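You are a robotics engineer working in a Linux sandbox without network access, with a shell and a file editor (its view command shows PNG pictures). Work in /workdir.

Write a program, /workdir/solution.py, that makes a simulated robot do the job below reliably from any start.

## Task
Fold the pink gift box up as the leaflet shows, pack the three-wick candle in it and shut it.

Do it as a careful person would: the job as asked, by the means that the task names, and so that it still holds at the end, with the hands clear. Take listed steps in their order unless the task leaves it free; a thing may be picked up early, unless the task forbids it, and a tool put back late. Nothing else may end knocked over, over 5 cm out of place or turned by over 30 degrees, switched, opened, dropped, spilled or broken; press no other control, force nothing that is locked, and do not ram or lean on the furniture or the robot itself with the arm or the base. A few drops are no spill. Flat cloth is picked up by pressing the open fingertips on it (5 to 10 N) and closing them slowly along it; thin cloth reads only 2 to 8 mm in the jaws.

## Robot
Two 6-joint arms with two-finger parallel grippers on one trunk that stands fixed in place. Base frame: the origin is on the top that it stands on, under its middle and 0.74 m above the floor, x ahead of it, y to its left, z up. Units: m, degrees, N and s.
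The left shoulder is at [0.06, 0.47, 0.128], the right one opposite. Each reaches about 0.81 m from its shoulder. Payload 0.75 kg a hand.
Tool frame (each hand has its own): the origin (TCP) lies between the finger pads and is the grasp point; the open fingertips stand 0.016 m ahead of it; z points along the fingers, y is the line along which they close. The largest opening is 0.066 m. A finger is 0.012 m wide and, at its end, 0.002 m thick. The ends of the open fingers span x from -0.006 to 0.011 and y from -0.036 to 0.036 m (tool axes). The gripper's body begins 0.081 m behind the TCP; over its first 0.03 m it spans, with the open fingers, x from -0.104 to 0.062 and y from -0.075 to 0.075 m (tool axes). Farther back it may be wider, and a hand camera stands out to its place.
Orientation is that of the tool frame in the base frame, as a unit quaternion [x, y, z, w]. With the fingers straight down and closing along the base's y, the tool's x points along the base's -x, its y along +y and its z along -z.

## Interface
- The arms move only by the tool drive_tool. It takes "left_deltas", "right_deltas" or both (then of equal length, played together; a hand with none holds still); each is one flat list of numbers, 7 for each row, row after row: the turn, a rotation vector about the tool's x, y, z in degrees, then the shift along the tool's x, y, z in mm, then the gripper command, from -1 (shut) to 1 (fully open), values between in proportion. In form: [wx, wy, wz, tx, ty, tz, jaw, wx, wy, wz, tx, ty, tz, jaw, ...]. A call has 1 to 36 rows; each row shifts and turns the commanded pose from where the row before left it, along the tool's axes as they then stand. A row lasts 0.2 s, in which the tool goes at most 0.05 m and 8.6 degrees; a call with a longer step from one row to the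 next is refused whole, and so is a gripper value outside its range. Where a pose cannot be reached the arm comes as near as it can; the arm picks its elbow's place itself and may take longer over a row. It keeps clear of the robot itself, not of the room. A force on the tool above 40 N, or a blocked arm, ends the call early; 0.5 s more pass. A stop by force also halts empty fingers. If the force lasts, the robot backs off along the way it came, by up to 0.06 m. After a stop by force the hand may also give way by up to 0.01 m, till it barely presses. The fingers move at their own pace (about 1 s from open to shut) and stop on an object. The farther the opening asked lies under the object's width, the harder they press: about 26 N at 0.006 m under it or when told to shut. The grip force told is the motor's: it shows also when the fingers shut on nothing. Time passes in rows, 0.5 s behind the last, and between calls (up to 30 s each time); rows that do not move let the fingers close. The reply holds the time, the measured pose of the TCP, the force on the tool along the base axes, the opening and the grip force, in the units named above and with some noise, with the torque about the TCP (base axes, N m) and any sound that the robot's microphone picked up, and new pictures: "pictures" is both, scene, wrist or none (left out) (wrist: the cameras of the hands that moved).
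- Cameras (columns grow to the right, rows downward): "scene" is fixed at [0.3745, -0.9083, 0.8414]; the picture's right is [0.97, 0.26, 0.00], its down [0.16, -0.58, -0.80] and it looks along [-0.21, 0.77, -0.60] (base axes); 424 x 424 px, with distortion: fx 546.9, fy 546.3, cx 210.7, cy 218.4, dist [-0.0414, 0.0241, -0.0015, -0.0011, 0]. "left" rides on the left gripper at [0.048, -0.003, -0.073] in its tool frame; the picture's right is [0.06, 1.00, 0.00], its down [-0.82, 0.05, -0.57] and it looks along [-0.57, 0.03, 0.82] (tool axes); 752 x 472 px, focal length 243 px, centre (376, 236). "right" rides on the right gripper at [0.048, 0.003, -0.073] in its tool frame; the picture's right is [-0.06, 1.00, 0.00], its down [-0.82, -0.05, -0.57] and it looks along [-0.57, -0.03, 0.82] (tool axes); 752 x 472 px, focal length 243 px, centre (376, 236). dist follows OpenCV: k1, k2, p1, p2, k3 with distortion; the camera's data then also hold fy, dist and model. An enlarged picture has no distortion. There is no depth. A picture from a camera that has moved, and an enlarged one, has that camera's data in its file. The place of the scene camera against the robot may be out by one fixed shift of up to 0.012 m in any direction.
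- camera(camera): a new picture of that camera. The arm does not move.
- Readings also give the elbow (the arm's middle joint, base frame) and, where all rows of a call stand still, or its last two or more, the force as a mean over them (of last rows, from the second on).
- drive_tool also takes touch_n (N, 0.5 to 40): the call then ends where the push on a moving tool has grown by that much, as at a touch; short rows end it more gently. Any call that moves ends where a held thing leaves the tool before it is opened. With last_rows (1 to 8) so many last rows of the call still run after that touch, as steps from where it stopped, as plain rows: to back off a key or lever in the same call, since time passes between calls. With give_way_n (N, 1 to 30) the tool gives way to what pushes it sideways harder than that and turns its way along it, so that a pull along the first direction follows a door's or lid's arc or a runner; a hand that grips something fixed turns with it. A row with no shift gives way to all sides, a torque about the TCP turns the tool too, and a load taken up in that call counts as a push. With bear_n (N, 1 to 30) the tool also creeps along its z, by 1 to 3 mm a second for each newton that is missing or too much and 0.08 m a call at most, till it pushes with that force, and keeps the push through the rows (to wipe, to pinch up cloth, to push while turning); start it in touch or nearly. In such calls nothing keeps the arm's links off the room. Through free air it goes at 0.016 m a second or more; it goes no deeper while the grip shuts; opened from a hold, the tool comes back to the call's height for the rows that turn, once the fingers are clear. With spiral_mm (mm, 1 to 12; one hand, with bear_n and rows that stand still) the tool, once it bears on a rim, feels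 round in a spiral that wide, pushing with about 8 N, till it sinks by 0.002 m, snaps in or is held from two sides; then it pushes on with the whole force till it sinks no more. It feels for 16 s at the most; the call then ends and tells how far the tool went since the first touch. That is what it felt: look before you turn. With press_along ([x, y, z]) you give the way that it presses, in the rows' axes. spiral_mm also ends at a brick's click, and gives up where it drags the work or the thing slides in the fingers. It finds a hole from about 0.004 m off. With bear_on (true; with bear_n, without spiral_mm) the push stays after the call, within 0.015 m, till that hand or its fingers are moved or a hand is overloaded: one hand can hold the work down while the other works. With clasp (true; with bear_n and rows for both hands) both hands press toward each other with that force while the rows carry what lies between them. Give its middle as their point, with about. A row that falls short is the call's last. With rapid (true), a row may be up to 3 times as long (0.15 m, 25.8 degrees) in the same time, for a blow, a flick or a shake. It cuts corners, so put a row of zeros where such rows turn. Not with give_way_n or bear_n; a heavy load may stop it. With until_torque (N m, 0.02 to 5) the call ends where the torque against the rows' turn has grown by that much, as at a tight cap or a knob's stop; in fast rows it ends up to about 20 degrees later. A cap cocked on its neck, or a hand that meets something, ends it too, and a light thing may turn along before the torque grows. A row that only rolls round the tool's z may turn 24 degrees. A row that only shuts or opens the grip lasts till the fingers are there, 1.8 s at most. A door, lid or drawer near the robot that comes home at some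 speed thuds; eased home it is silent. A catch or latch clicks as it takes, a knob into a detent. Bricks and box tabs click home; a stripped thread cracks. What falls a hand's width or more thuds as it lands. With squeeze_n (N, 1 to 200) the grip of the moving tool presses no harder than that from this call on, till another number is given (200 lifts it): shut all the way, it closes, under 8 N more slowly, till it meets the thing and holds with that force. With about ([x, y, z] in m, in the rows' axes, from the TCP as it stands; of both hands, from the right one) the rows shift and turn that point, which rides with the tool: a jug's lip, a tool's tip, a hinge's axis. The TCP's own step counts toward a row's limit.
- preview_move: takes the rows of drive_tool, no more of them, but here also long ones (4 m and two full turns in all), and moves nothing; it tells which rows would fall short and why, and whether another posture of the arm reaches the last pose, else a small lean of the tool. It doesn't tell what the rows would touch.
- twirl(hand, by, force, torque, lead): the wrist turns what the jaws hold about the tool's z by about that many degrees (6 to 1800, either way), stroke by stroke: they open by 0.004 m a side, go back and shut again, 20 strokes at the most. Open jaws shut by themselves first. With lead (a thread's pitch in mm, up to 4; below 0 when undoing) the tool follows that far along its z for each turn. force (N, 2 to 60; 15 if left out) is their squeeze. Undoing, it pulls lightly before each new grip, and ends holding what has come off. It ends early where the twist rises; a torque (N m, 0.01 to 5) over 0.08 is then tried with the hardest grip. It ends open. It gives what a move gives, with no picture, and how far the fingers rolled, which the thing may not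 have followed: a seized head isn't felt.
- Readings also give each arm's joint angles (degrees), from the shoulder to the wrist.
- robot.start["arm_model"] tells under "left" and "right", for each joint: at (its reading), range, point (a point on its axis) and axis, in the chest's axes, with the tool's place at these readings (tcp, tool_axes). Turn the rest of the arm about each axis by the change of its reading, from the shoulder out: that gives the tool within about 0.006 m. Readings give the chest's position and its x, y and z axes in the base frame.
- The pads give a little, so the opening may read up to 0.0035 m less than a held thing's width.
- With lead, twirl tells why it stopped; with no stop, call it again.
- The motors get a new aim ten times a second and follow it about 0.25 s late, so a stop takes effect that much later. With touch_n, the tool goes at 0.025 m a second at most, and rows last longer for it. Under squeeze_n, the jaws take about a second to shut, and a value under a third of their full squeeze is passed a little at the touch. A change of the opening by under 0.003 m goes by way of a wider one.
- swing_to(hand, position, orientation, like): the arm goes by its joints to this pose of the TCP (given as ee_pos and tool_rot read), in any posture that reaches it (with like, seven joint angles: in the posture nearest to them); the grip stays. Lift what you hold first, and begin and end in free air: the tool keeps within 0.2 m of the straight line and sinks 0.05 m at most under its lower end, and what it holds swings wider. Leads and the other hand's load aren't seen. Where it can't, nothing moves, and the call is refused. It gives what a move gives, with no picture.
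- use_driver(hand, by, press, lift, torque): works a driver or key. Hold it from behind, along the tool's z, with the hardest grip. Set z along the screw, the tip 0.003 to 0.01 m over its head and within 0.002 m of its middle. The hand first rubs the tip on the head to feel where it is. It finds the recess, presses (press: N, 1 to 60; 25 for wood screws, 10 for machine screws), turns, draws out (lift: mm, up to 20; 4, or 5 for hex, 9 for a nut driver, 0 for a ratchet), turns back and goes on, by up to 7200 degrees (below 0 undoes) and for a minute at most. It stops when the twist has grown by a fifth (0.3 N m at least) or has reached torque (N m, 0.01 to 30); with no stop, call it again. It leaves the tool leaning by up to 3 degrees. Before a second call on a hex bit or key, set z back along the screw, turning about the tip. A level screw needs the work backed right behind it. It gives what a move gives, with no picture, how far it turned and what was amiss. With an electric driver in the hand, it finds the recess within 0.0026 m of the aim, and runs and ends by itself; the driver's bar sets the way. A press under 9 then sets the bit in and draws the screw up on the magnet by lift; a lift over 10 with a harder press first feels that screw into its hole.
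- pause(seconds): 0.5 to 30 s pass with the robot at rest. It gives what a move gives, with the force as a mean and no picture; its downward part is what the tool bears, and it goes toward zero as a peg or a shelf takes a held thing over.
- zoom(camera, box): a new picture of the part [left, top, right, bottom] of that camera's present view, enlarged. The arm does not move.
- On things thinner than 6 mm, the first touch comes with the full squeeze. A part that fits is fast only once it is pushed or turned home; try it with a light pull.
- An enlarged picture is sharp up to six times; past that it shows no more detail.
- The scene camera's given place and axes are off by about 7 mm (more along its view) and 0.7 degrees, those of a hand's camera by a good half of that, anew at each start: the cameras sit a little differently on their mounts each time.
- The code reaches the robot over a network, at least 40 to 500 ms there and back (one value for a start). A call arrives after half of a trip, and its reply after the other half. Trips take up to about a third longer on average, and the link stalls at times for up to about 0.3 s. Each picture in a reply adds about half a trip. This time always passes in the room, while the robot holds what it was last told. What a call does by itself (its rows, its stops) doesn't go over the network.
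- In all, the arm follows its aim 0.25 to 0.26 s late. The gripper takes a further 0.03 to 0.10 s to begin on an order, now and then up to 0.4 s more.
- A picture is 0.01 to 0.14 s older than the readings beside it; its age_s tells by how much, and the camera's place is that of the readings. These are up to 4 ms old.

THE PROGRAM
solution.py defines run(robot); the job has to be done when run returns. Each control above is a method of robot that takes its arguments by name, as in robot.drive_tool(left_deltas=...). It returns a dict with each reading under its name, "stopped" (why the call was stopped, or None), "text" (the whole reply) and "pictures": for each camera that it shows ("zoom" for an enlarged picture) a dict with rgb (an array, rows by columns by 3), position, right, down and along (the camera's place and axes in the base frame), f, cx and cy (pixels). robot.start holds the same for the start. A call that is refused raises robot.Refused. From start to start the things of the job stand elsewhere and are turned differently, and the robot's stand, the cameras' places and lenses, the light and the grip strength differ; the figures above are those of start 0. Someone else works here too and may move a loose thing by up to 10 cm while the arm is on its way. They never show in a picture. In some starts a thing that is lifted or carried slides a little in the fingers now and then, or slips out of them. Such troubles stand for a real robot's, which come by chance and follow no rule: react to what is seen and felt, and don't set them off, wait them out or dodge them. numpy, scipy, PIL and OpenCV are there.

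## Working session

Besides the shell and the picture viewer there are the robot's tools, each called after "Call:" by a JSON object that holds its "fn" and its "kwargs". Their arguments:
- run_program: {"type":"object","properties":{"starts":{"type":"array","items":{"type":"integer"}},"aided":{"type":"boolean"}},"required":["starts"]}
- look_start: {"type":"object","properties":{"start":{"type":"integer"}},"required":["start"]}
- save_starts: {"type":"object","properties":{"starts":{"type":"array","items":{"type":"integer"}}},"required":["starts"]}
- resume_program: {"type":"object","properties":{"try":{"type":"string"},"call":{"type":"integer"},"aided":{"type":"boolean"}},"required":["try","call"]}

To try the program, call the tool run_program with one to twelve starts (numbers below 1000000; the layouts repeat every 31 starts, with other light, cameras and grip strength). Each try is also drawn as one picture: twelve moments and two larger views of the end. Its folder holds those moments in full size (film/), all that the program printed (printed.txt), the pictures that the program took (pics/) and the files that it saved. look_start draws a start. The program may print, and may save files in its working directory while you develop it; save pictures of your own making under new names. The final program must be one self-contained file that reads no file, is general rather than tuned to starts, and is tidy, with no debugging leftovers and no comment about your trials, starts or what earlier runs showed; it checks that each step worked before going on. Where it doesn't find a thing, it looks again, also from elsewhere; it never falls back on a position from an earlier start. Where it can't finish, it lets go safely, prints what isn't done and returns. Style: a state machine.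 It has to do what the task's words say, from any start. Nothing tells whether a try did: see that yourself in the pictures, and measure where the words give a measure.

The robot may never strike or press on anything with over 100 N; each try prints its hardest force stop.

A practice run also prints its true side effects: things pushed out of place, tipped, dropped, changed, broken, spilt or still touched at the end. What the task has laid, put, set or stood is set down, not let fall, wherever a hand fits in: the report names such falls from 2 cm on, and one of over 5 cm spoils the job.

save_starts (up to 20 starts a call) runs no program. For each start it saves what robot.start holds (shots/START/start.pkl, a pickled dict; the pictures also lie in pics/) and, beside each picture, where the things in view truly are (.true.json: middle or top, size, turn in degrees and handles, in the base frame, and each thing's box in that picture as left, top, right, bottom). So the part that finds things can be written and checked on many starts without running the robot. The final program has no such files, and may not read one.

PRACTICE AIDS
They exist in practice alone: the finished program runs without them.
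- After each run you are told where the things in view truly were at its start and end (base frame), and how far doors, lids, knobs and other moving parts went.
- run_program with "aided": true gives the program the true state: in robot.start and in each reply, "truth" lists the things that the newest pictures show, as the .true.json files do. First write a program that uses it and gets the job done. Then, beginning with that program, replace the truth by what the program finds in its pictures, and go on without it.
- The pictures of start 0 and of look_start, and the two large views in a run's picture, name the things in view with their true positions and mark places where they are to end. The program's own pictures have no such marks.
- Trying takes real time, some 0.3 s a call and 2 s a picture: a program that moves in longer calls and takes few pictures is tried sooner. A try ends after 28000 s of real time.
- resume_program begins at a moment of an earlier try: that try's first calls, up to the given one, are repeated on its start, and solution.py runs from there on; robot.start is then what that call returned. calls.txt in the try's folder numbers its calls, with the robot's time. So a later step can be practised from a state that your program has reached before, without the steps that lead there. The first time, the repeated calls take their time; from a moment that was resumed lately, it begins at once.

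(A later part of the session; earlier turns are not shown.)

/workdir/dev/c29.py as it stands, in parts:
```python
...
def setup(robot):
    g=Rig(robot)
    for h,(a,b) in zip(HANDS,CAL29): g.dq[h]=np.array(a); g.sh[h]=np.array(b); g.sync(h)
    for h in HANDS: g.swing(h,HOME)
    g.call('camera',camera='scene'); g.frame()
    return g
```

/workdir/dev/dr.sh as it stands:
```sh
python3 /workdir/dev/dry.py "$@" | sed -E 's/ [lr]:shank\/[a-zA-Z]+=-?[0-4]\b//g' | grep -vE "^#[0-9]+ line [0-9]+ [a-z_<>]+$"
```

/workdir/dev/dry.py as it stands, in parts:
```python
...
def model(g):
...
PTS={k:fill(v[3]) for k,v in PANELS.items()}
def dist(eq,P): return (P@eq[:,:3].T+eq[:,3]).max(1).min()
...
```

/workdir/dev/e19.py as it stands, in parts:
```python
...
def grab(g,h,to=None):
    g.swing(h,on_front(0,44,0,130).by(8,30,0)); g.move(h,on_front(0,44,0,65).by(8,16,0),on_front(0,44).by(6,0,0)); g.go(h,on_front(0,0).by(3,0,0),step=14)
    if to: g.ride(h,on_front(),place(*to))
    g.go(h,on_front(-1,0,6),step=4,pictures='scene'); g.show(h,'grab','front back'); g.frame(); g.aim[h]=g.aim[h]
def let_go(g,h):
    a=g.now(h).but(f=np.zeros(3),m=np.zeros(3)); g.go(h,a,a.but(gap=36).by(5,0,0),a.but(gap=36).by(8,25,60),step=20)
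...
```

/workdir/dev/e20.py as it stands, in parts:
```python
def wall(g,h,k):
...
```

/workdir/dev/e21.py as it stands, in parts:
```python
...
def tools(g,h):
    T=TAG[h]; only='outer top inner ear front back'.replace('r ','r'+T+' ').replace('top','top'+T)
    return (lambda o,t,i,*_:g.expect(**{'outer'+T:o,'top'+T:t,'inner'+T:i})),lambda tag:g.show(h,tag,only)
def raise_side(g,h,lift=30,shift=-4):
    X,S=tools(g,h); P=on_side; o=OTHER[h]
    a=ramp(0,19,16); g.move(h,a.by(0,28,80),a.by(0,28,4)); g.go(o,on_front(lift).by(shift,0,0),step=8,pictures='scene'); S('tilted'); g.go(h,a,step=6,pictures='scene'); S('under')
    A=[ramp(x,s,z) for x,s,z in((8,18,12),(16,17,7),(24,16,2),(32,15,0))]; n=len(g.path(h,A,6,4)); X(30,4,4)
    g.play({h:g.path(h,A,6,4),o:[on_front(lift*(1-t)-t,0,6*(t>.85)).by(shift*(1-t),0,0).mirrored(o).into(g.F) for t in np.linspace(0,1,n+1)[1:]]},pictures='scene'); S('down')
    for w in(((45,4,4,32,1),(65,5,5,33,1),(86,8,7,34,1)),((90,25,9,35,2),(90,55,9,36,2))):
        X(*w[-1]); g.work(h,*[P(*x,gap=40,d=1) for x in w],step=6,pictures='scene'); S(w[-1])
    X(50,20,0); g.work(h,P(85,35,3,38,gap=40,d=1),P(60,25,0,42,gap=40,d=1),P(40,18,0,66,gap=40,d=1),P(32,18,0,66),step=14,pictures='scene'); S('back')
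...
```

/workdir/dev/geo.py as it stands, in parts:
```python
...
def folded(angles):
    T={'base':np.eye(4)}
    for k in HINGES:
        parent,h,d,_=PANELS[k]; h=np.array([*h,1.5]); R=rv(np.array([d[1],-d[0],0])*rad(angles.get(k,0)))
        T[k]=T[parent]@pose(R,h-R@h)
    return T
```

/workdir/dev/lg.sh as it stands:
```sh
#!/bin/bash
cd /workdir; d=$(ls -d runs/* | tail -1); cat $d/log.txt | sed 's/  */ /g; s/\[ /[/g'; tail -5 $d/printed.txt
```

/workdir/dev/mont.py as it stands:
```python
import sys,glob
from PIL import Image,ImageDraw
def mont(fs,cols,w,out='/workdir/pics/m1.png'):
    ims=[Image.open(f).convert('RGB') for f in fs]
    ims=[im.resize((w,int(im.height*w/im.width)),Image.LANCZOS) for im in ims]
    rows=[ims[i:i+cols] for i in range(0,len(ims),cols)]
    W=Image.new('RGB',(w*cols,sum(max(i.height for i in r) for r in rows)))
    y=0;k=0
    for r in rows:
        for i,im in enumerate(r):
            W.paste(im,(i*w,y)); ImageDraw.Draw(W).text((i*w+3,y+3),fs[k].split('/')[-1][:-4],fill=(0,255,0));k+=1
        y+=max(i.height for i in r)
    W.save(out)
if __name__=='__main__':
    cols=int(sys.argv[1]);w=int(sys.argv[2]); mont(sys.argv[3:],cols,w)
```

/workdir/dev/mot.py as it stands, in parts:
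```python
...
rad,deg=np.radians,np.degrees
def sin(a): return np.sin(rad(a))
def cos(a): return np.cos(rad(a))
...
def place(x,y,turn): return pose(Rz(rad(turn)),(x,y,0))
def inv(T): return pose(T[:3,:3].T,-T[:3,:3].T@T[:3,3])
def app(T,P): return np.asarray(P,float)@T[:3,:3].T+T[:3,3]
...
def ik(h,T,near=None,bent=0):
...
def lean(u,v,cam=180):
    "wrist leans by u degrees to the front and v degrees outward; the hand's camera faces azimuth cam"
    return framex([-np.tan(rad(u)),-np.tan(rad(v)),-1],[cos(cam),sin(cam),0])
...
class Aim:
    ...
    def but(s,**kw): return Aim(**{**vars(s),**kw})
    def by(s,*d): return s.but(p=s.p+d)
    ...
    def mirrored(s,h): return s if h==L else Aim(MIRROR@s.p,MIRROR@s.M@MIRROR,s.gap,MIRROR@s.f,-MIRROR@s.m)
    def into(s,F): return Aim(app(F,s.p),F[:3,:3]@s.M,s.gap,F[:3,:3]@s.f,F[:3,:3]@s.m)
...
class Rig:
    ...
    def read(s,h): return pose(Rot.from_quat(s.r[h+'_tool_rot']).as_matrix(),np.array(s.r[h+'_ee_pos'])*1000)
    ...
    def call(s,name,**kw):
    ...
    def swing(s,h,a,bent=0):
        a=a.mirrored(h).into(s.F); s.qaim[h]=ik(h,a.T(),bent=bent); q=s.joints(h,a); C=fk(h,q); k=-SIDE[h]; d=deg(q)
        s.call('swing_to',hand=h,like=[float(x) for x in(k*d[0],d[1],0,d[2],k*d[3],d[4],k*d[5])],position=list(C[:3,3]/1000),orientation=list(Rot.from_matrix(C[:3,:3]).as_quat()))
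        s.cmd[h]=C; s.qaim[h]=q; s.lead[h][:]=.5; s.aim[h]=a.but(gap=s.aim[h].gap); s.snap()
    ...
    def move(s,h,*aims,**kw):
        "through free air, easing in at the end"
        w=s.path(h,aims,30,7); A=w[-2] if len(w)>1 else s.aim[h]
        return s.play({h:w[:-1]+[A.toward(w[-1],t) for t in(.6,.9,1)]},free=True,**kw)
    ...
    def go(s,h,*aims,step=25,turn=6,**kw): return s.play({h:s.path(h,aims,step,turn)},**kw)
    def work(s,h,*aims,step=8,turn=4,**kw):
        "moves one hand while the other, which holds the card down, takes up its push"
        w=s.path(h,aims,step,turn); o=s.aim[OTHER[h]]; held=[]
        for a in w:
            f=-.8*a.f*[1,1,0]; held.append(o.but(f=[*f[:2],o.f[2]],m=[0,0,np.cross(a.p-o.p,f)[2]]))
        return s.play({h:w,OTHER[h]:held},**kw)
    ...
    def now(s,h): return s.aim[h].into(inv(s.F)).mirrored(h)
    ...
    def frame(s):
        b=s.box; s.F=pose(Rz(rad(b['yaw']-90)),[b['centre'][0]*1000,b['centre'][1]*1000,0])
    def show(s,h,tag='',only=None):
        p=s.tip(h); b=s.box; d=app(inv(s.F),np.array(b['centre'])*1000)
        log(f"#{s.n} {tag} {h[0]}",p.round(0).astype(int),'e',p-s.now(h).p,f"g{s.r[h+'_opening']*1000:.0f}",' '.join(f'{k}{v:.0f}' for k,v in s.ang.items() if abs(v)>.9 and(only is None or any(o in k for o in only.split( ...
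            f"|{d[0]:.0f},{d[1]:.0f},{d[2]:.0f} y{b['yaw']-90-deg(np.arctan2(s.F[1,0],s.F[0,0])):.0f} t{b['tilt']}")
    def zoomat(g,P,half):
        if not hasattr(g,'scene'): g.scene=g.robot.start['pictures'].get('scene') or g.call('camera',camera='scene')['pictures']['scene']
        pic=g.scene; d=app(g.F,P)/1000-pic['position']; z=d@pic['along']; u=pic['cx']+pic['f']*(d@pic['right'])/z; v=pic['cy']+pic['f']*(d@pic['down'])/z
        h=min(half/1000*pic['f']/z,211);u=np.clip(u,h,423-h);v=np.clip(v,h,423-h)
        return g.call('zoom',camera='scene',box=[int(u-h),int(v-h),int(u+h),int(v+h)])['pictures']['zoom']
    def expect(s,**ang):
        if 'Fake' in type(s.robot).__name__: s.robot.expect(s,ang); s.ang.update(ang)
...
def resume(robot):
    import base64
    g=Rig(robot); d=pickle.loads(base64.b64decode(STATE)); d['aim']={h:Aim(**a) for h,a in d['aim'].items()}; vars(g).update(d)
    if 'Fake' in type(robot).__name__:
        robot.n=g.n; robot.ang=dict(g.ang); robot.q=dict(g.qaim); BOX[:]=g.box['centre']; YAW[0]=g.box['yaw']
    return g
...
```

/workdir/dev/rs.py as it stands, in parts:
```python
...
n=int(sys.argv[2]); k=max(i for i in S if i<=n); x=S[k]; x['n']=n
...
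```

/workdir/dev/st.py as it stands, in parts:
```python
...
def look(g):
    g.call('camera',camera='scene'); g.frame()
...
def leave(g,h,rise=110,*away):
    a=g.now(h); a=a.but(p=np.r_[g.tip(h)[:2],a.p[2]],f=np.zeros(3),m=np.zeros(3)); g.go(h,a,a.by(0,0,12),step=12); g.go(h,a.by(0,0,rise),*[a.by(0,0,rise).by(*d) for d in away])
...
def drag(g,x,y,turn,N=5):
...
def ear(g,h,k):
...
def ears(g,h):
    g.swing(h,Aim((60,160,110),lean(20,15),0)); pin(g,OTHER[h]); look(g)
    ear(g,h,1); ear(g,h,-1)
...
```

```bash
cd /workdir; dev/lg.sh | tail -42; ls runs/058_start29/pics | tail -6
```

```text
#66 in r [-78 96 10] e [-0. 1.1 -0.4] g20 fearL-4 front80 topR1 bearR32 wingR1 |0,0,2 y0 t0
#67 pinch r [-79 93 11] e [-0.9 -1.6 0.6] g2 fearL-4 front80 topR1 bearR47 wingR1 |-1,1,2 y0 t0
#71 (15, 30, 45, 60, 75, 90, 105, 120, 130) r [-43 100 23] e [-0.1 1.8 1.6] g2 fearL-4 front80 topR1 bearR-13 back128 wingR1 |-1,-2,2 y1 t1
#72 142 r [-40 99 22] e [-0.6 1.6 1.9] g2 fearL-4 front80 topR1 bearR-13 back139 wingR1 |-0,-3,2 y1 t0
#73 151 r [-39 99 21] e [-2.7 2.6 2.5] g2 fearL-4 front80 topR1 bearR-32 back144 wingR1 |-0,-3,2 y0 t0
#76 free r [-52 137 80] e [-2.4 0.6 -4.9] g30 fearL-4 front80 topR1 back78 wingR1 |-0,0,2 y0 t0
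#81 grab r [54 42 23] e [-0.1 3.9 -5.9] g2 front90 back71 |0,-4,2 y1 t0
#84 (0, 30, 60, 90) [1. -3.9 -6.7] l [20 89 23] e [0.3 -1.1 -0.4] g0 fearL86 front90 bearL-3 back71 |-0,-1,2 y0 t0
#85 (115, 135, 150) [-2.9 7.2 18.3] l [34 61 21] e [1.4 2.8 -2.8] g0 fearL160 front90 bearL-3 back71 |-0,-1,2 y0 t0
#87 free l [27 131 72] e [-0.6 0.7 -1.2] g0 fearL83 front90 bearL-3 back71 |-0,-1,2 y0 t0
#89 (0, 30, 60, 90) [-0.3 0.9 1. ] l [-29 90 33] e [-0.2 0.2 -0.2] g0 fearL83 front91 bearL80 back73 |-1,-2,2 y2 t0
#90 (115, 135, 150) [-0.9 0.7 0.1] l [-42 57 30] e [-1. -0.8 0.8] g0 fearL83 front91 bearL140 back64 |-1,-2,2 y2 t0
#92 free l [-35 131 80] e [1.2 0.4 -1.1] g0 fearL83 front90 bearL72 back64 |-1,-2,2 y2 t0
#99 grab l [53 38 27] e [-0.6 -0.2 -1.6] g2 front89 back65 |-4,1,2 y0 t0
#101 (0, 30, 60, 90) [0.2 -2. -3.9] r [21 91 21] e [0.2 0.7 -2.9] g0 fearL83 fearR85 front89 bearL72 back65 |0,0,2 y0 t0
#102 (115, 135, 150) [-1.5 3.6 10. ] r [34 58 24] e [1. -0.3 0.3] g0 fearL83 fearR164 front90 bearL72 back65 |0,1,2 y0 t0
#104 free r [28 131 72] e [-0.2 0.7 -1.7] g0 fearL83 fearR86 front90 bearL72 back65 |0,1,2 y0 t0
#106 (0, 30, 60, 90) [-0.7 1.6 2.1] r [-30 88 36] e [2.3 -2. 0.2] g0 fearL83 fearR86 front90 bearL72 back70 |2,5,2 y-1 t0
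#107 (115, 135, 150) [-0.7 0.1 -0.5] r [-44 56 31] e [-0.5 -2.3 0.2] g0 fearL83 fearR86 front90 bearL72 back65 |2,5,2 y-1 t0
#109 free r [-37 131 84] e [2.1 0.4 1.8] g0 fearL83 fearR86 front90 bearL72 back65 |2,5,2 y-1 t0
#111 tilted r [17 197 24] e [1. 1.5 -1.1] g50 fearR86 front75 topR1 back65 |-6,2,17 y0 t14
#112 under r [18 167 22] e [2. -0.6 1.1] g50 fearR86 front74 topR1 back65 |-6,1,17 y0 t15
#113 down r [18 154 65] e [2.1 0.6 -0.3] g50 fearR86 front89 outerR22 topR7 innerR6 back65 |-5,5,3 y0 t1
#114 (86, 8, 7, 34, 1) r [6 69 107] e [1.1 -2. 0.4] g40 fearR89 front89 outerR84 topR7 innerR6 back65 |-6,6,2 y-1 t0
#115 (90, 55, 9, 36, 2) r [4 32 82] e [1.3 -0.9 -0.4] g40 fearR90 front89 outerR90 topR46 innerR13 back65 |-6,6,2 y-1 t0
#116 back r [12 201 67] e [0.5 0.8 -0.5] g50 fearR86 front89 outerR47 topR21 innerR2 back65 |-6,5,2 y-1 t0
 #122 F l [-33. -1. 3.]
#122 grab back l [-63 69 63] e [-10.4 0.7 0.7] g2 front81 back76 lid5 |6,6,3 y5 t1
 #123 F l [-36. -7. 3.]
#123 (86, 50, 6, 33, 1) r [6 88 72] e [2.9 1.1 -2. ] g50 fearR93 front81 outerR91 topR41 innerR7 bearR93 back79 |0,1,4 y1 t1
 #124 F l [-31. -4. 5.]
#124 (90, 70, 10, 35, 2) r [6 75 58] e [3.6 2.3 -2.2] g50 fearR102 front80 outerR92 topR68 innerR9 bearR101 back79 |0,3,2 y1 t0
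 #125 F l [-39. -4. 5.]
#125 (90, 90, 12, 37, 2, 0, 48) r [7 71 46] e [4.2 2.1 -0.5] g48 fearR102 front80 outerR92 topR74 innerR30 bearR101 back80 |0,3,2 y1 t0
STOPPED 126 stopped in row 2 (left hand): the force on the tool passed its limit at 40 N (the readings are from after the stop); the commanded pose is now the measured one
#126 (90, 90, 30, 39, 2, 0, 44) r [8 70 37] e [-0. 0. 0.] g44 fearR98 front80 outerR91 topR72 innerR50 bearR101 back80 |0,3,2 y1 t0
#127 (48, 37) r [8 70 39] e [5.1 -1.4 12. ] g37 fearR89 front80 outerR87 topR75 innerR51 bearR101 back81 |0,3,2 y1 t0
#128 (64, 28) r [6 76 32] e [2.9 -0.2 11.6] g28 fearR89 front81 outerR88 topR74 innerR74 bearR101 back82 |0,3,2 y1 t0
#129 (76, 20) r [4 78 29] e [1.5 -1.9 11.1] g18 fearR89 front81 outerR89 topR73 innerR89 bearR101 back81 |-1,2,2 y1 t0
#130 (90, 10) r [3 82 27] e [0.6 -3.4 10.9] g10 fearR90 front81 outerR90 topR70 innerR108 bearR101 back82 |-2,2,2 y0 t0
#131 (90, 0) r [3 84 26] e [-0.1 -2. 10.1] g9 fearR90 front82 outerR90 topR68 innerR112 bearR101 back82 |-2,1,3 y0 t0
#132 free r [4 86 115] e [1.6 0.1 8.7] g40 fearR85 front82 outerR52 topR42 innerR66 bearR80 back82 |-1,2,2 y1 t0
143_scene.json
143_scene.png
144_scene.json
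144_scene.png
145_zoom.json
145_zoom.png
```

```bash
cd /workdir; grep -n "" runs/058_start29/calls.txt | sed -n 118,134p | cut -c1-150; python3 dev/mont.py 3 424 runs/058_start29/pics/{134,135,136,137,138}_scene.png runs/058_start29/pics/145_zoom.png
```

```text
118:118 269.0 s camera
119:119 272.0 s swing_to
120:120 274.2 s drive_tool
121:121 277.4 s drive_tool
122:122 279.4 s drive_tool
123:123 285.0 s drive_tool
124:124 286.7 s drive_tool
125:125 288.2 s drive_tool
126:126 289.7 s drive_tool
127:127 291.8 s drive_tool
128:128 293.5 s drive_tool
129:129 294.9 s drive_tool
130:130 296.8 s drive_tool
131:131 303.0 s drive_tool
132:132 307.3 s drive_tool
133:133 307.7 s zoom
```

View /workdir/pics/m1.png

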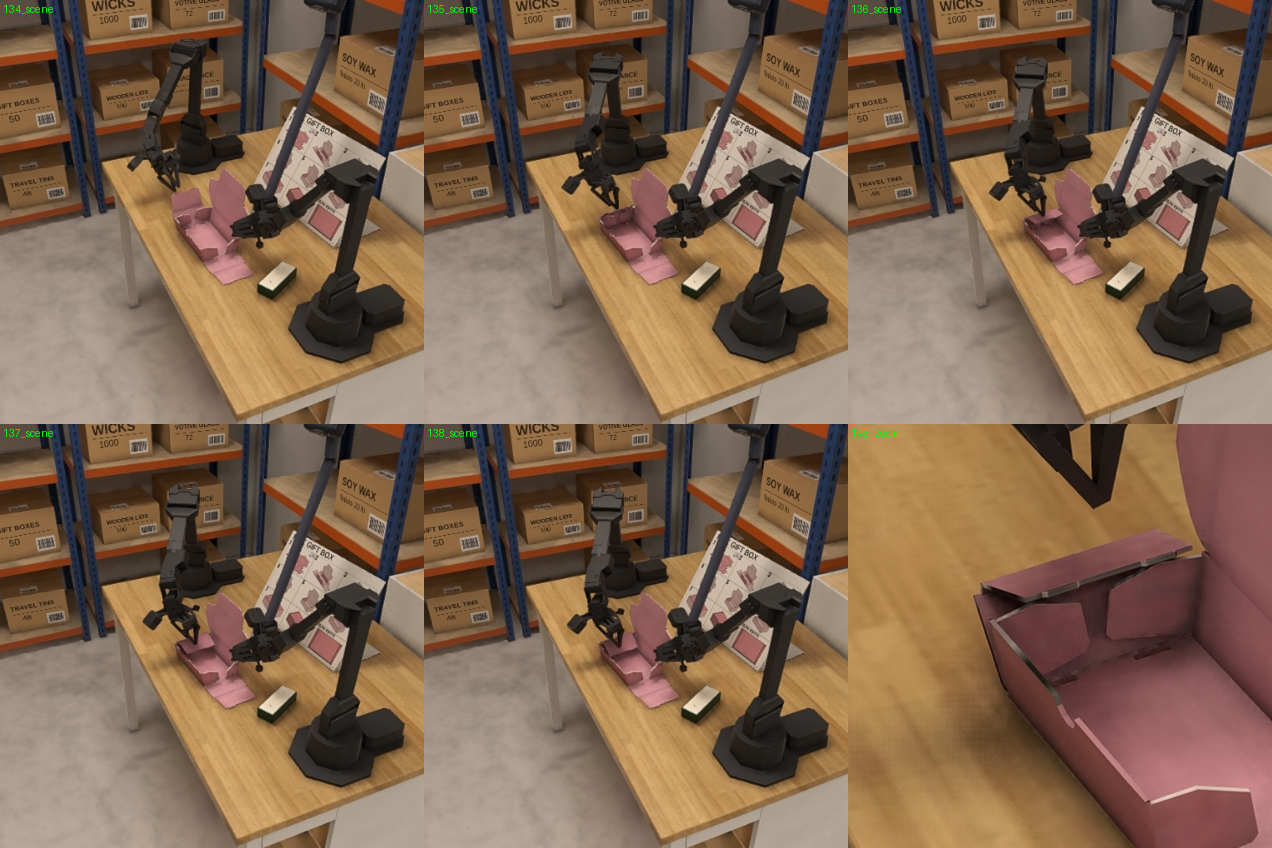

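```bash
cd /workdir/dev
cat > e22.py <<'E'
def on_flap(o,t,i,r):
    a=o+t+i; return np.array([88.3+53*cos(o)+6.8*cos(o+t)+r*cos(a)+1.5*sin(a),1.5+53*sin(o)+6.8*sin(o+t)+r*sin(a)-1.5*cos(a)])
def press_top(g,h):
    X,S=tools(g,h)
    def P(o,t,r=7,fv=0,fz=0,off=1.5):
        a=o+t; return Aim((4,*on_flap(o,t,0,r)+off*np.array([sin(a),-cos(a)])),lean(14,38),0,(0,-fv,-fz))
    g.go(h,P(40,15,40,off=30).by(0,10,0),P(42,18,7,off=8),step=14)
    for w in(((47,21),(65,26,7,1,0),(88,32,7,3,1)),((90,55,7,4,6),),((90,75,6,3,11),),((90,90,5,1.5,15),)):
        X(*w[-1][:2],0); g.work(h,*[P(*x) for x in w],step=6,pictures='scene'); S(w[-1])
def tuck_inner(g,h):
    o=OTHER[h]; X,S=tools(g,o); M=lean(10,28,270)
    def P(i,f=0,r=38,off=0):
        v,z=on_flap(90,90,i,r)+off*np.array([-sin(i),cos(i)]); n=np.array([0,-sin(i),-cos(i)])
        return Aim(np.array([18,-v,z])-M[:,0]*5.5*np.interp(i,(20,40),(-1,1)),M,0,f*n)
    a=g.now(h).but(f=np.zeros(3),m=np.zeros(3)); g.go(h,a,a.but(gap=30).by(5,0,0),a.but(gap=30).by(8,15,50),step=20)
    g.move(h,P(0,off=22))
    for w in(((0,1),(20,2),(40,2)),((60,2),(75,2)),((90,3),),((92,7),)):
        X(90,90,w[-1][0]); g.work(h,*[P(*x) for x in w],step=6,pictures='scene'); S(w[-1]); g.show(h,'B','none')
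    g.go(h,P(90,off=12),P(90,off=40).by(0,0,70),step=14); leave(g,o,40,(0,50,30)); look(g); S('free')
def run(robot):
    g=resume(robot); g.call('camera',camera='scene'); g.expect(**{**g.ang,'bearR':72})
    press_top(g,R); tuck_inner(g,L)
    g.zoomat((0,-88,40),110)
    if g.ang['outerR']<80 and 'Fake' not in type(robot).__name__: return
    g.swing(L,Aim((30,200,120),lean(10,40),0)); look(g); grab(g,R,(215,0,0)); raise_side(g,L,20,0); press_top(g,L); tuck_inner(g,R); g.zoomat((0,0,40),160)
E
python3 rs.py 058 116 mot.py geo.py c29.py st.py e19.py e20.py e21.py e22.py; ./dr.sh q
```

```text
058_start29 116 from snap 116
#124 line 437 tuck_inner Lcam/Rrail=12
#125 line 439 tuck_inner Lcam/Rrail=8
#126 line 439 tuck_inner Lcam/Rf+=10 Lf+/Rf+=13 Lf+/Rf-=14 l:d405/front=4 l:d405/fearL=7
#127 line 439 tuck_inner Lcam/Rf+=3 Lf+/Rf+=3 Lf+/Rf-=4 l:d405/front=4
#128 line 439 tuck_inner Lcam/Rf+=3 Lf+/Rf+=2 Lf+/Rf-=3 Lf-/Rf+=15 l:d405/front=4
#129 line 440 tuck_inner Lcam/Rf+=4 Lf+/Rf+=5 Lf+/Rf-=6 Lcam/Rrail=14
  swing left [-34. -15. 135. -47.  50.  -3.]
  swing right [ 55.   6. 102.  18.  52. 137.]
#154 line 437 tuck_inner Lrail/Rcam=15
#155 line 439 tuck_inner Lrail/Rcam=8
#156 line 439 tuck_inner Lf+/Rf-=10 Lf-/Rcam=12 Lf-/Rf-=11 r:d405/front=4 r:d405/fearR=7 r:d405/outerR=7 r:d405/topR=3 r:d405/innerR=3
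#157 line 439 tuck_inner Lf+/Rf-=5 Lf-/Rcam=4 Lf-/Rf-=4 r:d405/front=4 r:d405/topR=8 r:d405/innerR=8
#158 line 439 tuck_inner Lf+/Rf-=4 Lf-/Rcam=2 Lf-/Rf-=3 r:d405/front=4
#159 line 440 tuck_inner Lf+/Rf-=6 Lf-/Rcam=5 Lf-/Rf-=6 Lrail/Rcam=12
calls 163 time 95
```

```bash
cd /workdir/dev; cat > clr.py <<'E'
import sys; sys.argv=sys.argv[:1]
exec(open('/workdir/dev/dry.py').read().split("BOX=[")[0])
def clear(A,ang,F=place(215,0,0),skip=()):
    "A: {hand: aim in its own mirrored frame}; gives dict of clearances"
    T={h:a.mirrored(h).into(F).T() for h,a in A.items()}; Mo={h:model(A[h].gap) for h in A}; out={}; B=folded(ang)
    if len(A)==2:
        D=inv(T[L])@T[R]
        for a,(_,eq,_,_) in Mo[L].items():
            for b,(_,_,S,_) in Mo[R].items(): out[f'L{a}/R{b}']=dist(eq,app(D,S))
    for h in A:
        for k,(V,eq,S,_) in Mo[h].items():
            W=app(T[h],S); out[f'{h[0]}:{k}/mast']=(np.hypot(W[:,0],W[:,1])-np.where(W[:,2]<90,55,30)).min()
            if k[0]=='f': continue
            out[f'{h[0]}:{k}/table']=app(T[h],V)[:,2].min()
            for p,Q in PTS.items(): out[f'{h[0]}:{k}/{p}']=dist(eq,app(inv(T[h])@F@B[p],Q))-1.5
    return out
def worst(c,n=3): return ' '.join(f'{k}={v:.0f}' for k,v in sorted(c.items(),key=lambda x:x[1])[:n])
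def qs(h,a,F=place(215,0,0),bent=0): return deg(ik(h,a.mirrored(h).into(F).T(),bent=bent)).round()
E
cat > /tmp/s1.py <<'E'
exec(open('/workdir/dev/clr.py').read())
ang=dict(front=90,back=90,fearL=90,fearR=90,bearL=90,bearR=90,outerR=90,topR=90,innerR=90,outerL=90,topL=90,innerL=90)
res=[]
for ua,ub in((0,25),(25,0),(30,-10)):
  for la in((14,38,180),(20,42,180),(10,35,270),(14,40,225)):
    for lb in((14,38,180),(14,32,225),(10,24,270),(14,36,200),(20,30,240)):
        c={}
        for i in(0,45,90):
            v,z=on_flap(90,90,i,38); ang['innerR']=i
            x=clear({R:Aim((ua,76.5,56),lean(*la),0),L:Aim((ub,-v,z),lean(*lb),0)},ang)
            for k in x: c[k]=min(c.get(k,99),x[k])
        res.append((min(c.values()),ua,ub,la,lb,worst(c)))
for r in sorted(res,reverse=True)[:10]: print(r)
E
python3 /tmp/s1.py
```

```text
(np.float64(15.028280828316056), 0, 25, (20, 42, 180), (14, 32, 225), 'l:rail/front=15 Lf-/Rf+=15 r:cam/wingR=16')
(np.float64(11.61219854125494), 0, 25, (14, 40, 225), (14, 32, 225), 'r:cam/wingR=12 Lcam/Rf+=12 Lrail/Rrail=13')
(np.float64(10.944083602019987), 0, 25, (14, 40, 225), (20, 30, 240), 'Lcam/Rf+=11 r:cam/wingR=12 Lcam/Rrail=14')
(np.float64(10.883937393768377), 0, 25, (14, 38, 180), (14, 32, 225), 'r:cam/wingR=11 Lcam/Rf+=14 l:rail/front=15')
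(np.float64(7.277696228278714), 0, 25, (20, 42, 180), (20, 30, 240), 'Lcam/Rf+=7 Lf+/Rf+=14 l:d405/front=14')
(np.float64(5.99953142148874), 0, 25, (14, 38, 180), (20, 30, 240), 'Lcam/Rf+=6 r:cam/wingR=11 Lf+/Rf+=14')
(np.float64(5.150668569688753), 25, 0, (20, 42, 180), (14, 36, 200), 'Lf-/Rf+=5 Lf-/Rf-=6 Lrail/Rf+=7')
(np.float64(4.522807465059515), 0, 25, (10, 35, 270), (20, 30, 240), 'r:rail/wingR=5 Lcam/Rf+=7 l:d405/front=14')
(np.float64(4.522807465059515), 0, 25, (10, 35, 270), (14, 32, 225), 'r:rail/wingR=5 Lcam/Rf-=14 l:rail/front=15')
(np.float64(4.29232364778683), 25, 0, (14, 38, 180), (14, 36, 200), 'Lrail/Rf+=4 Lf-/Rf+=5 Lf-/Rf-=6')
```

```bash
cd /workdir/dev; python3 - <<'E'
s=open('e22.py').read()
s=s.replace("def press_top","def poke(p,M,n,f=0):\n    \"aim at which the shut fingertips' corner that leads along n is at p, pushing with f\"\n    n=np.array(n,float); return Aim(p-M[:,:2]@(np.clip(n@M[:,:2]*5,-1,1)*[5.5,1.5]),M,0,f*n)\ndef press_top")
s=s.replace("return Aim((4,*on_flap(o,t,0,r)+off*np.array([sin(a),-cos(a)])),lean(14,38),0,(0,-fv,-fz))","n=np.array([0,-sin(a),cos(a)]); return poke(np.r_[0,on_flap(o,t,0,r)]-off*n,lean(20,42),n).but(f=np.array([0,-fv,-fz]))").replace("off=1.5","off=0")
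s=s.replace("M=lean(10,28,270)","M=lean(14,32,225)").replace("return Aim(np.array([18,-v,z])-M[:,0]*5.5*np.interp(i,(20,40),(-1,1)),M,0,f*n)","return poke(np.array([25,-v,z]),M,n,f)")
s=s.replace("((47,21),(65,26,7,1,0),(88,32,7,3,1)),((90,55,7,4,6),),((90,75,6,3,11),),((90,90,5,1.5,15),)","((47,21),(65,26,7,1,0),(88,32,7,3,1)),((90,55,6,4,6),),((90,75,5,3,11),),((90,90,4,1.5,15),)")
open('e22.py','w').write(s)
E
python3 rs.py 058 116 mot.py geo.py c29.py st.py e19.py e20.py e21.py e22.py; ./dr.sh q
```

```text
058_start29 116 from snap 116
#126 line 442 tuck_inner l:shank/front=-10
#127 line 442 tuck_inner l:shank/front=-10
#128 line 442 tuck_inner l:shank/front=-10
  swing left [-34. -15. 135. -47.  50.  -3.]
  swing right [ 55.   6. 102.  18.  52. 137.]
#156 line 442 tuck_inner r:shank/front=-10
#157 line 442 tuck_inner r:shank/front=-10
#158 line 442 tuck_inner r:shank/front=-10
calls 163 time 97
```

```bash
cd /workdir/dev; sed -i 's/np.array(\[25,-v,z\])/np.array([8,-v,z])/; s/M=lean(14,32,225)/M=lean(12,34,220)/' e22.py; python3 rs.py 058 116 mot.py geo.py c29.py st.py e19.py e20.py e21.py e22.py; ./dr.sh q
```

```text
058_start29 116 from snap 116
#127 line 442 tuck_inner Lf-/Rf+=11 Lf+/Rf+=14 Lf+/Rf-=14 Lf-/Rf-=14
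#128 line 442 tuck_inner Lf+/Rf+=13 Lf+/Rf-=13 Lf-/Rf+=10 Lf-/Rf-=13
#129 line 443 tuck_inner Lf-/Rf+=13 Lf-/Rf-=15
  swing left [-34. -15. 135. -47.  50.  -3.]
  swing right [ 55.   6. 102.  18.  52. 137.]
#157 line 442 tuck_inner Lf-/Rf+=10 Lf+/Rf+=13 Lf+/Rf-=15 Lf-/Rf-=15
#158 line 442 tuck_inner Lf+/Rf+=12 Lf+/Rf-=14 Lf-/Rf+=10 Lf-/Rf-=14
#159 line 443 tuck_inner Lf+/Rf+=14 Lf-/Rf+=11
calls 163 time 97
```

Call:
{"fn": "resume_program", "kwargs": {"try": "058_start29", "call": 116, "aided": true}}

```text
start 29: the program ran to its end; ended at 293 s after 17 calls; force stops 1, the hardest at 40 N; side effects: none; picture: runs/059_start29/film.png
truly, at the start (base frame, m): pink gift box middle [0.222, -0.014, 0.002], turned 89.0 degrees; three-wick candle middle [0.108, 0.269, 0.017], turned 28.0 degrees; pink gift box inside top [0.218, -0.014, 0.003], turned 89.0 degrees; pink gift box left front ear middle [0.3, -0.123, 0.002], turned to -0.0 degrees (shut 90.0, open 0.0); pink gift box front wall middle [0.302, -0.014, 0.002], turned to 0.0 degrees (shut 90.0, open 0.0); pink gift box left outer wall middle [0.22, -0.129, 0.002], turned to -0.0 degrees (shut 90.0, open 0.0); pink gift box left wall top middle [0.22, -0.158, 0.002], turned to 0.0 degrees (shut 90.0, open 0.0); pink gift box right front ear middle [0.302, 0.094, 0.002], turned to -0.0 degrees (shut 90.0, open 0.0); pink gift box left inner wall middle [0.22, -0.188, 0.002], turned to 0.0 degrees (shut 90.0, open 0.0); pink gift box left back ear middle [0.141, -0.121, 0.002], turned to 0.0 degrees (shut 90.0, open 0.0); pink gift box right outer wall middle [0.223, 0.101, 0.002], turned to -0.0 degrees (shut 90.0, open 0.0); pink gift box back wall middle [0.141, -0.013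, 0.002], turned to -0.0 degrees (shut 90.0, open 0.0); pink gift box right inner wall middle [0.223, 0.161, 0.002], turned to 0.0 degrees (shut 90.0, open 0.0); pink gift box right wall top middle [0.223, 0.131, 0.002], turned to 0.0 degrees (shut 90.0, open 0.0); pink gift box right back ear middle [0.143, 0.096, 0.002], turned to 0.0 degrees (shut 90.0, open 0.0); pink gift box left lid wing middle [0.06, -0.108, 0.002], turned to 0.0 degrees (shut 90.0, open 0.0)
truly, at the end (base frame, m): pink gift box middle [0.183, 0.016, 0.002], turned 109.0 degrees; three-wick candle middle [0.108, 0.269, 0.017], turned 28.0 degrees; pink gift box inside top [0.18, 0.015, 0.003], turned 109.0 degrees; pink gift box left outer wall middle [0.221, -0.093, 0.002], turned to 0.0 degrees (shut 90.0, open 0.0); pink gift box front wall middle [0.259, 0.042, 0.002], turned to 0.6 degrees (shut 90.0, open 0.0); pink gift box left front ear middle [0.294, -0.061, 0.002], turned to 0.0 degrees (shut 90.0, open 0.0); pink gift box left wall top middle [0.231, -0.121, 0.002], turned to -0.1 degrees (shut 90.0, open 0.0); pink gift box left inner wall middle [0.24, -0.149, 0.002], turned to 0.1 degrees (shut 90.0, open 0.0); pink gift box back wall middle [0.107, -0.01, 0.002], turned to -0.0 degrees (shut 90.0, open 0.0); pink gift box left back ear middle [0.144, -0.112, 0.002], turned to 0.4 degrees (shut 90.0, open 0.0); pink gift box right front ear middle [0.223, 0.144, 0.002], turned to 0.2 degrees (shut 90.0, open 0.0); pink gift box right outer wall middle [0.146, 0.125, 0.002], turned to 0.2 degrees (shut 90.0, open 0.0); pink gift box left lid wing middle [0.063, -0.127, 0.002], turned to 0.0 degrees (shut 90.0, open 0.0); pink gift box right back ear middle [0.073, 0.093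, 0.002], turned to 0.2 degrees (shut 90.0, open 0.0); pink gift box lid middle [0.033, -0.036, 0.002], turned to -0.0 degrees (shut 90.0, open 0.0); pink gift box right wall top middle [0.136, 0.153, 0.002], turned to 0.4 degrees (shut 90.0, open 0.0)
truly, parts that move: pink gift box left front ear turns from 90 (shut) to 0 (open) degrees: -0 at the start, -0 to 0.8 on the way, 0 at the end; pink gift box front wall turns from 90 (shut) to 0 (open) degrees: 0 at the start, 0 to 0.6 on the way, 0.6 at the end; pink gift box left outer wall turns from 90 (shut) to 0 (open) degrees: -0 at the start, -0.3 to 0.9 on the way, 0 at the end; pink gift box left wall top turns from 90 (shut) to 0 (open) degrees: 0 at the start, -0.5 to 0.6 on the way, -0.1 at the end; pink gift box right front ear turns from 90 (shut) to 0 (open) degrees: -0 at the start, -0 to 0.2 on the way, 0.2 at the end; pink gift box left inner wall turns from 90 (shut) to 0 (open) degrees: 0 at the start, -0.5 to 0.6 on the way, 0.1 at the end; pink gift box left back ear turns from 90 (shut) to 0 (open) degrees: 0 at the start, 0 to 0.5 on the way, 0.4 at the end; pink gift box right outer wall turns from 90 (shut) to 0 (open) degrees: -0 at the start, -0 to 0.5 on the way, 0.2 at the end
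```

```bash
cd /workdir; dev/lg.sh | tail -42; d=$(ls -d runs/* | tail -1); ls $d/pics | grep png | tail -16 | tr '\n' ' '
```

```text
#119 (88, 32, 7, 3, 1) r [-5 82 71] e [0.1 -4.2 3.8] g0 |-28,15,2 y19 t0
#120 (90, 55, 6, 4, 6) r [-8 81 58] e [-2.8 2.2 -6.4] g0 |-28,15,2 y19 t0
#121 (90, 75, 5, 3, 11) r [-8 87 43] e [-3.1 10.3 -17.9] g0 |-28,15,2 y19 t0
#122 (90, 90, 4, 1.5, 15) r [-8 97 32] e [-3. 19.7 -26.5] g0 |-28,15,2 y19 t0
#125 (40, 2) r [-8 100 27] e [-3.1 23.1 -30.7] g0 |-28,15,2 y19 t0
#125 B l [3 -51 28] e [-2.7 0.6 -3.3] g0 |-28,15,2 y19 t0
#126 (75, 2) r [-9 100 27] e [-4.1 23.1 -30.9] g0 |-28,15,2 y19 t0
#126 B l [8 -69 14] e [-3.1 -2.6 -1. ] g0 |-28,15,2 y19 t0
#127 (90, 3) r [-9 99 28] e [-4.3 21.6 -29.6] g0 |-28,15,2 y19 t0
#127 B l [8 -82 15] e [-3.4 -5.2 1.5] g0 |-28,15,2 y19 t0
#128 (92, 7) r [-15 94 30] e [-9.7 16.4 -27.7] g0 |-28,15,2 y19 t0
#128 B l [0 -89 20] e [-11.9 -11. 6.2] g0 |-28,15,2 y19 t0
#132 free r [-38 153 127] e [0.6 -0.7 -1.1] g0 |0,0,2 y0 t0
147_scene.png 148_scene.png 150_scene.png 151_scene.png 152_scene.png 153_scene.png 156_scene.png 157_scene.png 158_scene.png 159_scene.png 163_scene.png 164_zoom.png 
```

```bash
cd /workdir; for r in 057 058; do echo $r; sed 's/  */ /g; s/\[ /[/g' runs/${r}_start29/log.txt | grep -E "level|shut| top |free r \[-?[0-9]+ (9|10|11)" | head -14; done
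cd dev; cat > e23.py <<'E'
def run(robot):
    g=setup(robot); drag(g,190,-10,8)
    wall(g,R,1); grab(g,R,(245,-20,48)); let_go(g,R); look(g); wall(g,R,-1)
    grab(g,R,(215,0,0)); g.swing(L,Aim((60,160,110),lean(20,15),0)); ear(g,L,1); ear(g,L,-1); let_go(g,R)
    ears(g,R); raise_side(g,R); g.frame(); press_top(g,R); tuck_inner(g,L)
    g.zoomat((0,-88,40),110)
    if g.ang['outerR']<80 and 'Fake' not in type(robot).__name__: return
    g.swing(L,Aim((30,200,120),lean(10,40),0)); look(g); grab(g,R,(215,0,0)); raise_side(g,L,20,0); g.frame(); press_top(g,L); tuck_inner(g,R); g.zoomat((0,0,40),160)
E
./mk.sh mot.py geo.py c29.py st.py e19.py e20.py e21.py e22.py e23.py; ./dr.sh | tail -3
```

```text
057
#17 level 1.7 -1.0 r [73 109 2] e [-1.1 0.7 -0.1] g64 |0,0,2 y0 t0
#19 shut r [72 107 1] e [-1.6 1.8 0. ] g58 |-0,-1,2 y0 t0
#20 top r [72 96 14] e [-2.1 -0.7 -4.3] g39 fearR13 |-2,3,2 y0 t0
#23 free r [71 119 62] e [-0.5 1.4 -5.5] g66 fearR13 |0,-0,2 y0 t0
#28 shut r [72 107 1] e [-1.7 2. 0. ] g56 fearR13 |-1,-2,2 y-1 t0
#29 top r [72 99 18] e [-1.6 3. 0. ] g50 fearR58 |-2,-1,2 y0 t0
#32 free r [74 113 62] e [-0.4 -0. -5.5] g66 fearR26 |0,0,2 y0 t0
#62 level 1.7 -0.8 r [-76 107 2] e [-2.1 -1.3 -0.3] g65 fearL-4 front80 topR1 bearR1 wingR1 |0,0,2 y-0 t0
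#64 shut r [-76 104 0] e [-2.2 -1.1 -0.2] g59 fearL-4 front80 topR1 bearR2 wingR1 |0,0,2 y-0 t0
#65 top r [-79 95 19] e [-5.4 -2. -0.6] g56 fearL-4 front80 topR1 bearR47 wingR1 |1,-1,2 y-1 t0
#68 free r [-74 109 64] e [-0.5 -0. -3.7] g66 fearL-4 front80 topR1 bearR19 wingR1 |0,0,2 y0 t0
058
#16 level 1.9 -0.8 r [74 108 3] e [0.4 0.3 -0.2] g63 |0,0,2 y-0 t0
#18 shut r [74 106 0] e [-0.1 1.5 -0.4] g59 |-0,-1,2 y-1 t0
#19 top r [73 99 19] e [-0.5 2.2 -0. ] g55 fearR47 |-0,-1,2 y-1 t0
#22 free r [76 108 61] e [-0.6 1.1 -6.5] g66 fearR19 |-0,0,2 y0 t0
#52 level 1.6 -0.6 r [-76 107 2] e [-2.2 -0.6 -0.8] g64 fearL-4 front80 topR1 bearR1 wingR1 |0,0,2 y-0 t0
#54 shut r [-76 105 1] e [-1.9 -0.5 0. ] g58 fearL-4 front80 topR1 bearR1 wingR1 |0,0,2 y-0 t0
#55 top r [-78 96 18] e [-4. -0.6 -0.4] g55 fearL-4 front80 topR1 bearR46 wingR1 |2,-1,2 y-1 t0
#58 free r [-75 108 65] e [-0.1 -0.5 -2.5] g66 fearL-4 front80 topR1 bearR18 wingR1 |0,0,2 y0 t0
#157 line 442 tuck_inner Lf+/Rf+=12 Lf+/Rf-=14 Lf-/Rf+=10 Lf-/Rf-=14
#158 line 443 tuck_inner Lf+/Rf+=14 Lf-/Rf+=11
calls 162 time 355
```

Call:
{"fn": "run_program", "kwargs": {"starts": [29,29,29], "aided": true}}

```text
start 29: the program ran to its end; ended at 342 s after 159 calls; force stops 1, the hardest at 40 N; side effects: none; picture: runs/060_start29/film.png
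truly, at the start (base frame, m): pink gift box middle [0.222, -0.014, 0.002], turned 89.0 degrees; three-wick candle middle [0.108, 0.269, 0.017], turned 28.0 degrees; pink gift box inside top [0.218, -0.014, 0.003], turned 89.0 degrees; pink gift box left front ear middle [0.3, -0.123, 0.002], turned to -0.0 degrees (shut 90.0, open 0.0); pink gift box front wall middle [0.302, -0.014, 0.002], turned to 0.0 degrees (shut 90.0, open 0.0); pink gift box left outer wall middle [0.22, -0.129, 0.002], turned to -0.0 degrees (shut 90.0, open 0.0); pink gift box left wall top middle [0.22, -0.158, 0.002], turned to 0.0 degrees (shut 90.0, open 0.0); pink gift box right front ear middle [0.302, 0.094, 0.002], turned to -0.0 degrees (shut 90.0, open 0.0); pink gift box left inner wall middle [0.22, -0.188, 0.002], turned to 0.0 degrees (shut 90.0, open 0.0); pink gift box left back ear middle [0.141, -0.121, 0.002], turned to 0.0 degrees (shut 90.0, open 0.0); pink gift box right outer wall middle [0.223, 0.101, 0.002], turned to -0.0 degrees (shut 90.0, open 0.0); pink gift box back wall middle [0.141, -0.013, 0.002], turned to -0.0 degrees (shut 90.0, open 0.0); pink gift box right inner wall middle [0.223, 0.161, 0.002], turned to 0.0 degrees (shut 90.0, open 0.0); pink gift box right wall top middle [0.223, 0.131, 0.002], turned to 0.0 degrees (shut 90.0, open 0.0); pink gift box right back ear middle [0.143, 0.096, 0.002], turned to 0.0 degrees (shut 90.0, open 0.0); pink gift box left lid wing middle [0.06, -0.108, 0.002], turned to 0.0 degrees (shut 90.0, open 0.0)
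truly, at the end (base frame, m): pink gift box middle [0.219, -0.028, 0.002], turned 83.0 degrees; three-wick candle middle [0.108, 0.269, 0.017], turned 28.0 degrees; pink gift box inside top [0.215, -0.028, 0.003], turned 83.0 degrees; pink gift box left inner wall middle [0.206, -0.131, 0.066], turned to 52.0 degrees (shut 90.0, open 0.0); pink gift box front wall middle [0.276, -0.036, 0.027], turned to 80.6 degrees (shut 90.0, open 0.0); pink gift box left wall top middle [0.203, -0.15, 0.045], turned to 37.6 degrees (shut 90.0, open 0.0); pink gift box lid middle [0.119, -0.016, 0.096], turned to 0.3 degrees (shut 90.0, open 0.0); pink gift box back wall middle [0.153, -0.02, 0.025], turned to 63.8 degrees (shut 90.0, open 0.0); pink gift box left lid wing middle [0.107, -0.111, 0.097], turned to 1.2 degrees (shut 90.0, open 0.0); pink gift box right front ear middle [0.264, 0.055, 0.03], turned to 82.6 degrees (shut 90.0, open 0.0); pink gift box left front ear middle [0.242, -0.119, 0.03], turned to 85.8 degrees (shut 90.0, open 0.0); pink gift box left back ear middle [0.162, -0.114, 0.034], turned to 72.4 degrees (shut 90.0, open 0.0); pink gift box left outer wall middle [0.205, -0.133, 0.022], turned to 49.7 degrees (shut 90.0, open 0.0); pink gift box right back ear middle [0.185, 0.069, 0.034], turned to 71.6 degrees (shut 90.0, open 0.0); pink gift box right lid wing middle [0.131, 0.08, 0.097], turned to 0.1 degrees (shut 90.0, open 0.0); pink gift box tuck flap middle [0.086, -0.012, 0.164], turned to -0.0 degrees (shut 90.0, open 0.0)
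truly, parts that move: pink gift box left front ear turns from 90 (shut) to 0 (open) degrees: -0 at the start, -29.5 to 165.6 on the way, 85.8 at the end; pink gift box front wall turns from 90 (shut) to 0 (open) degrees: 0 at the start, 0 to 143.8 on the way, 80.6 at the end; pink gift box left outer wall turns from 90 (shut) to 0 (open) degrees: -0 at the start, -0.1 to 90.5 on the way, 49.7 at the end; pink gift box left wall top turns from 90 (shut) to 0 (open) degrees: 0 at the start, 0 to 66.5 on the way, 37.6 at the end; pink gift box right front ear turns from 90 (shut) to 0 (open) degrees: -0 at the start, -15.6 to 158.9 on the way, 82.6 at the end; pink gift box left inner wall turns from 90 (shut) to 0 (open) degrees: 0 at the start, 0 to 87.5 on the way, 52 at the end; pink gift box left back ear turns from 90 (shut) to 0 (open) degrees: 0 at the start, -31.1 to 80.9 on the way, 72.4 at the end; pink gift box right outer wall turns from 90 (shut) to 0 (open) degrees: -0 at the start, -0.3 to 1 on the way, 0.1 at the end
```

```bash
cd /workdir; dev/lg.sh | tail -24; d=$(ls -d runs/* | tail -1); f=$(ls $d/pics/*.png | tail -12); python3 dev/mont.py 4 330 $(echo "$f" | sed -n '1p;2p;3p;4p;5p;7p;9p;12p')
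```

```text
#138 tilted r [18 198 25] e [1.8 2.2 0.5] g50 fearR86 front75 topR1 back63 |-6,1,16 y0 t15
#139 under r [18 167 22] e [1.9 -0.4 0.8] g50 fearR86 front74 topR1 back63 |-6,0,17 y0 t15
#140 down r [16 156 65] e [-0.4 1.9 -0.8] g50 fearR86 front88 outerR23 topR8 innerR6 back64 |-5,3,2 y0 t0
#141 (86, 8, 7, 34, 1) r [5 70 106] e [0. -0.8 -0.4] g41 fearR89 front89 outerR85 topR7 innerR6 back64 |-5,3,2 y0 t0
#142 (90, 55, 9, 36, 2) r [3 32 81] e [0.6 -0. -2.3] g40 fearR90 front89 outerR90 topR49 innerR13 back64 |-5,2,2 y0 t0
#143 back r [12 202 69] e [0.8 1.7 1.2] g50 fearR86 front89 outerR47 topR23 innerR2 back64 |-5,2,2 y0 t0
#145 (88, 32, 7, 3, 1) r [-6 84 68] e [-0.7 -2.7 0.6] g0 fearR90 front89 outerR90 topR25 innerR2 back64 |0,1,2 y0 t0
#146 (90, 55, 6, 4, 6) r [-6 78 63] e [-0.7 -0.7 -1.4] g0 fearR90 front88 outerR90 topR51 innerR5 back64 |0,0,2 y0 t0
#147 (90, 75, 5, 3, 11) r [-6 79 60] e [-1. 2. -0.8] g0 fearR89 front88 outerR88 topR66 innerR7 back64 |0,0,2 y0 t0
 #148 F r [1. 6. 34.]
#148 (90, 90, 4, 1.5, 15) r [-6 80 60] e [-1.1 2.5 1.6] g0 fearR89 front89 outerR88 topR66 innerR12 back64 |0,0,2 y0 t0
 #149 F r [-0. 5. 31.]
 #150 F r [-0. 4. 32.]
 #151 F r [-4. 1. 27.]
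#151 (40, 2) r [-5 84 56] e [-0.3 7.1 -1.8] g0 fearR89 front81 outerR88 topR42 innerR88 back64 |1,-1,10 y0 t6
#151 B l [3 -53 34] e [-2.5 -2. 2.5] g0 |1,-1,10 y0 t6
STOPPED 152 stopped in row 5 (left hand): the force on the tool passed its limit at 40 N (the readings are from after the stop); the commanded pose is now the measured one
#152 (75, 2) r [-4 85 55] e [-0. 0. 0.] g0 fearR87 front81 outerR79 topR38 innerR73 back64 |13,-28,2 y-7 t0
#152 B l [7 -64 24] e [0. 0. 0.] g0 |13,-28,2 y-7 t0
#153 (90, 3) r [-6 80 58] e [-2.1 -5.3 3.2] g0 fearR86 front81 outerR73 topR41 innerR68 bearR81 back64 |12,-30,2 y-7 t0
#153 B l [7 -81 27] e [-4.4 -4.5 13.1] g0 |12,-30,2 y-7 t0
#154 (92, 7) r [-11 75 62] e [-6.7 -10.5 6.6] g0 fearR86 front81 outerR54 topR41 innerR60 bearR72 back64 |12,-30,2 y-7 t0
#154 B l [4 -90 30] e [-7.5 -11.8 16.8] g0 |12,-30,2 y-7 t0
#158 free r [-10 94 128] e [1.7 -0.9 3.4] g0 fearR86 front81 outerR50 topR38 innerR52 bearR72 back64 |0,-0,2 y0 t0
```

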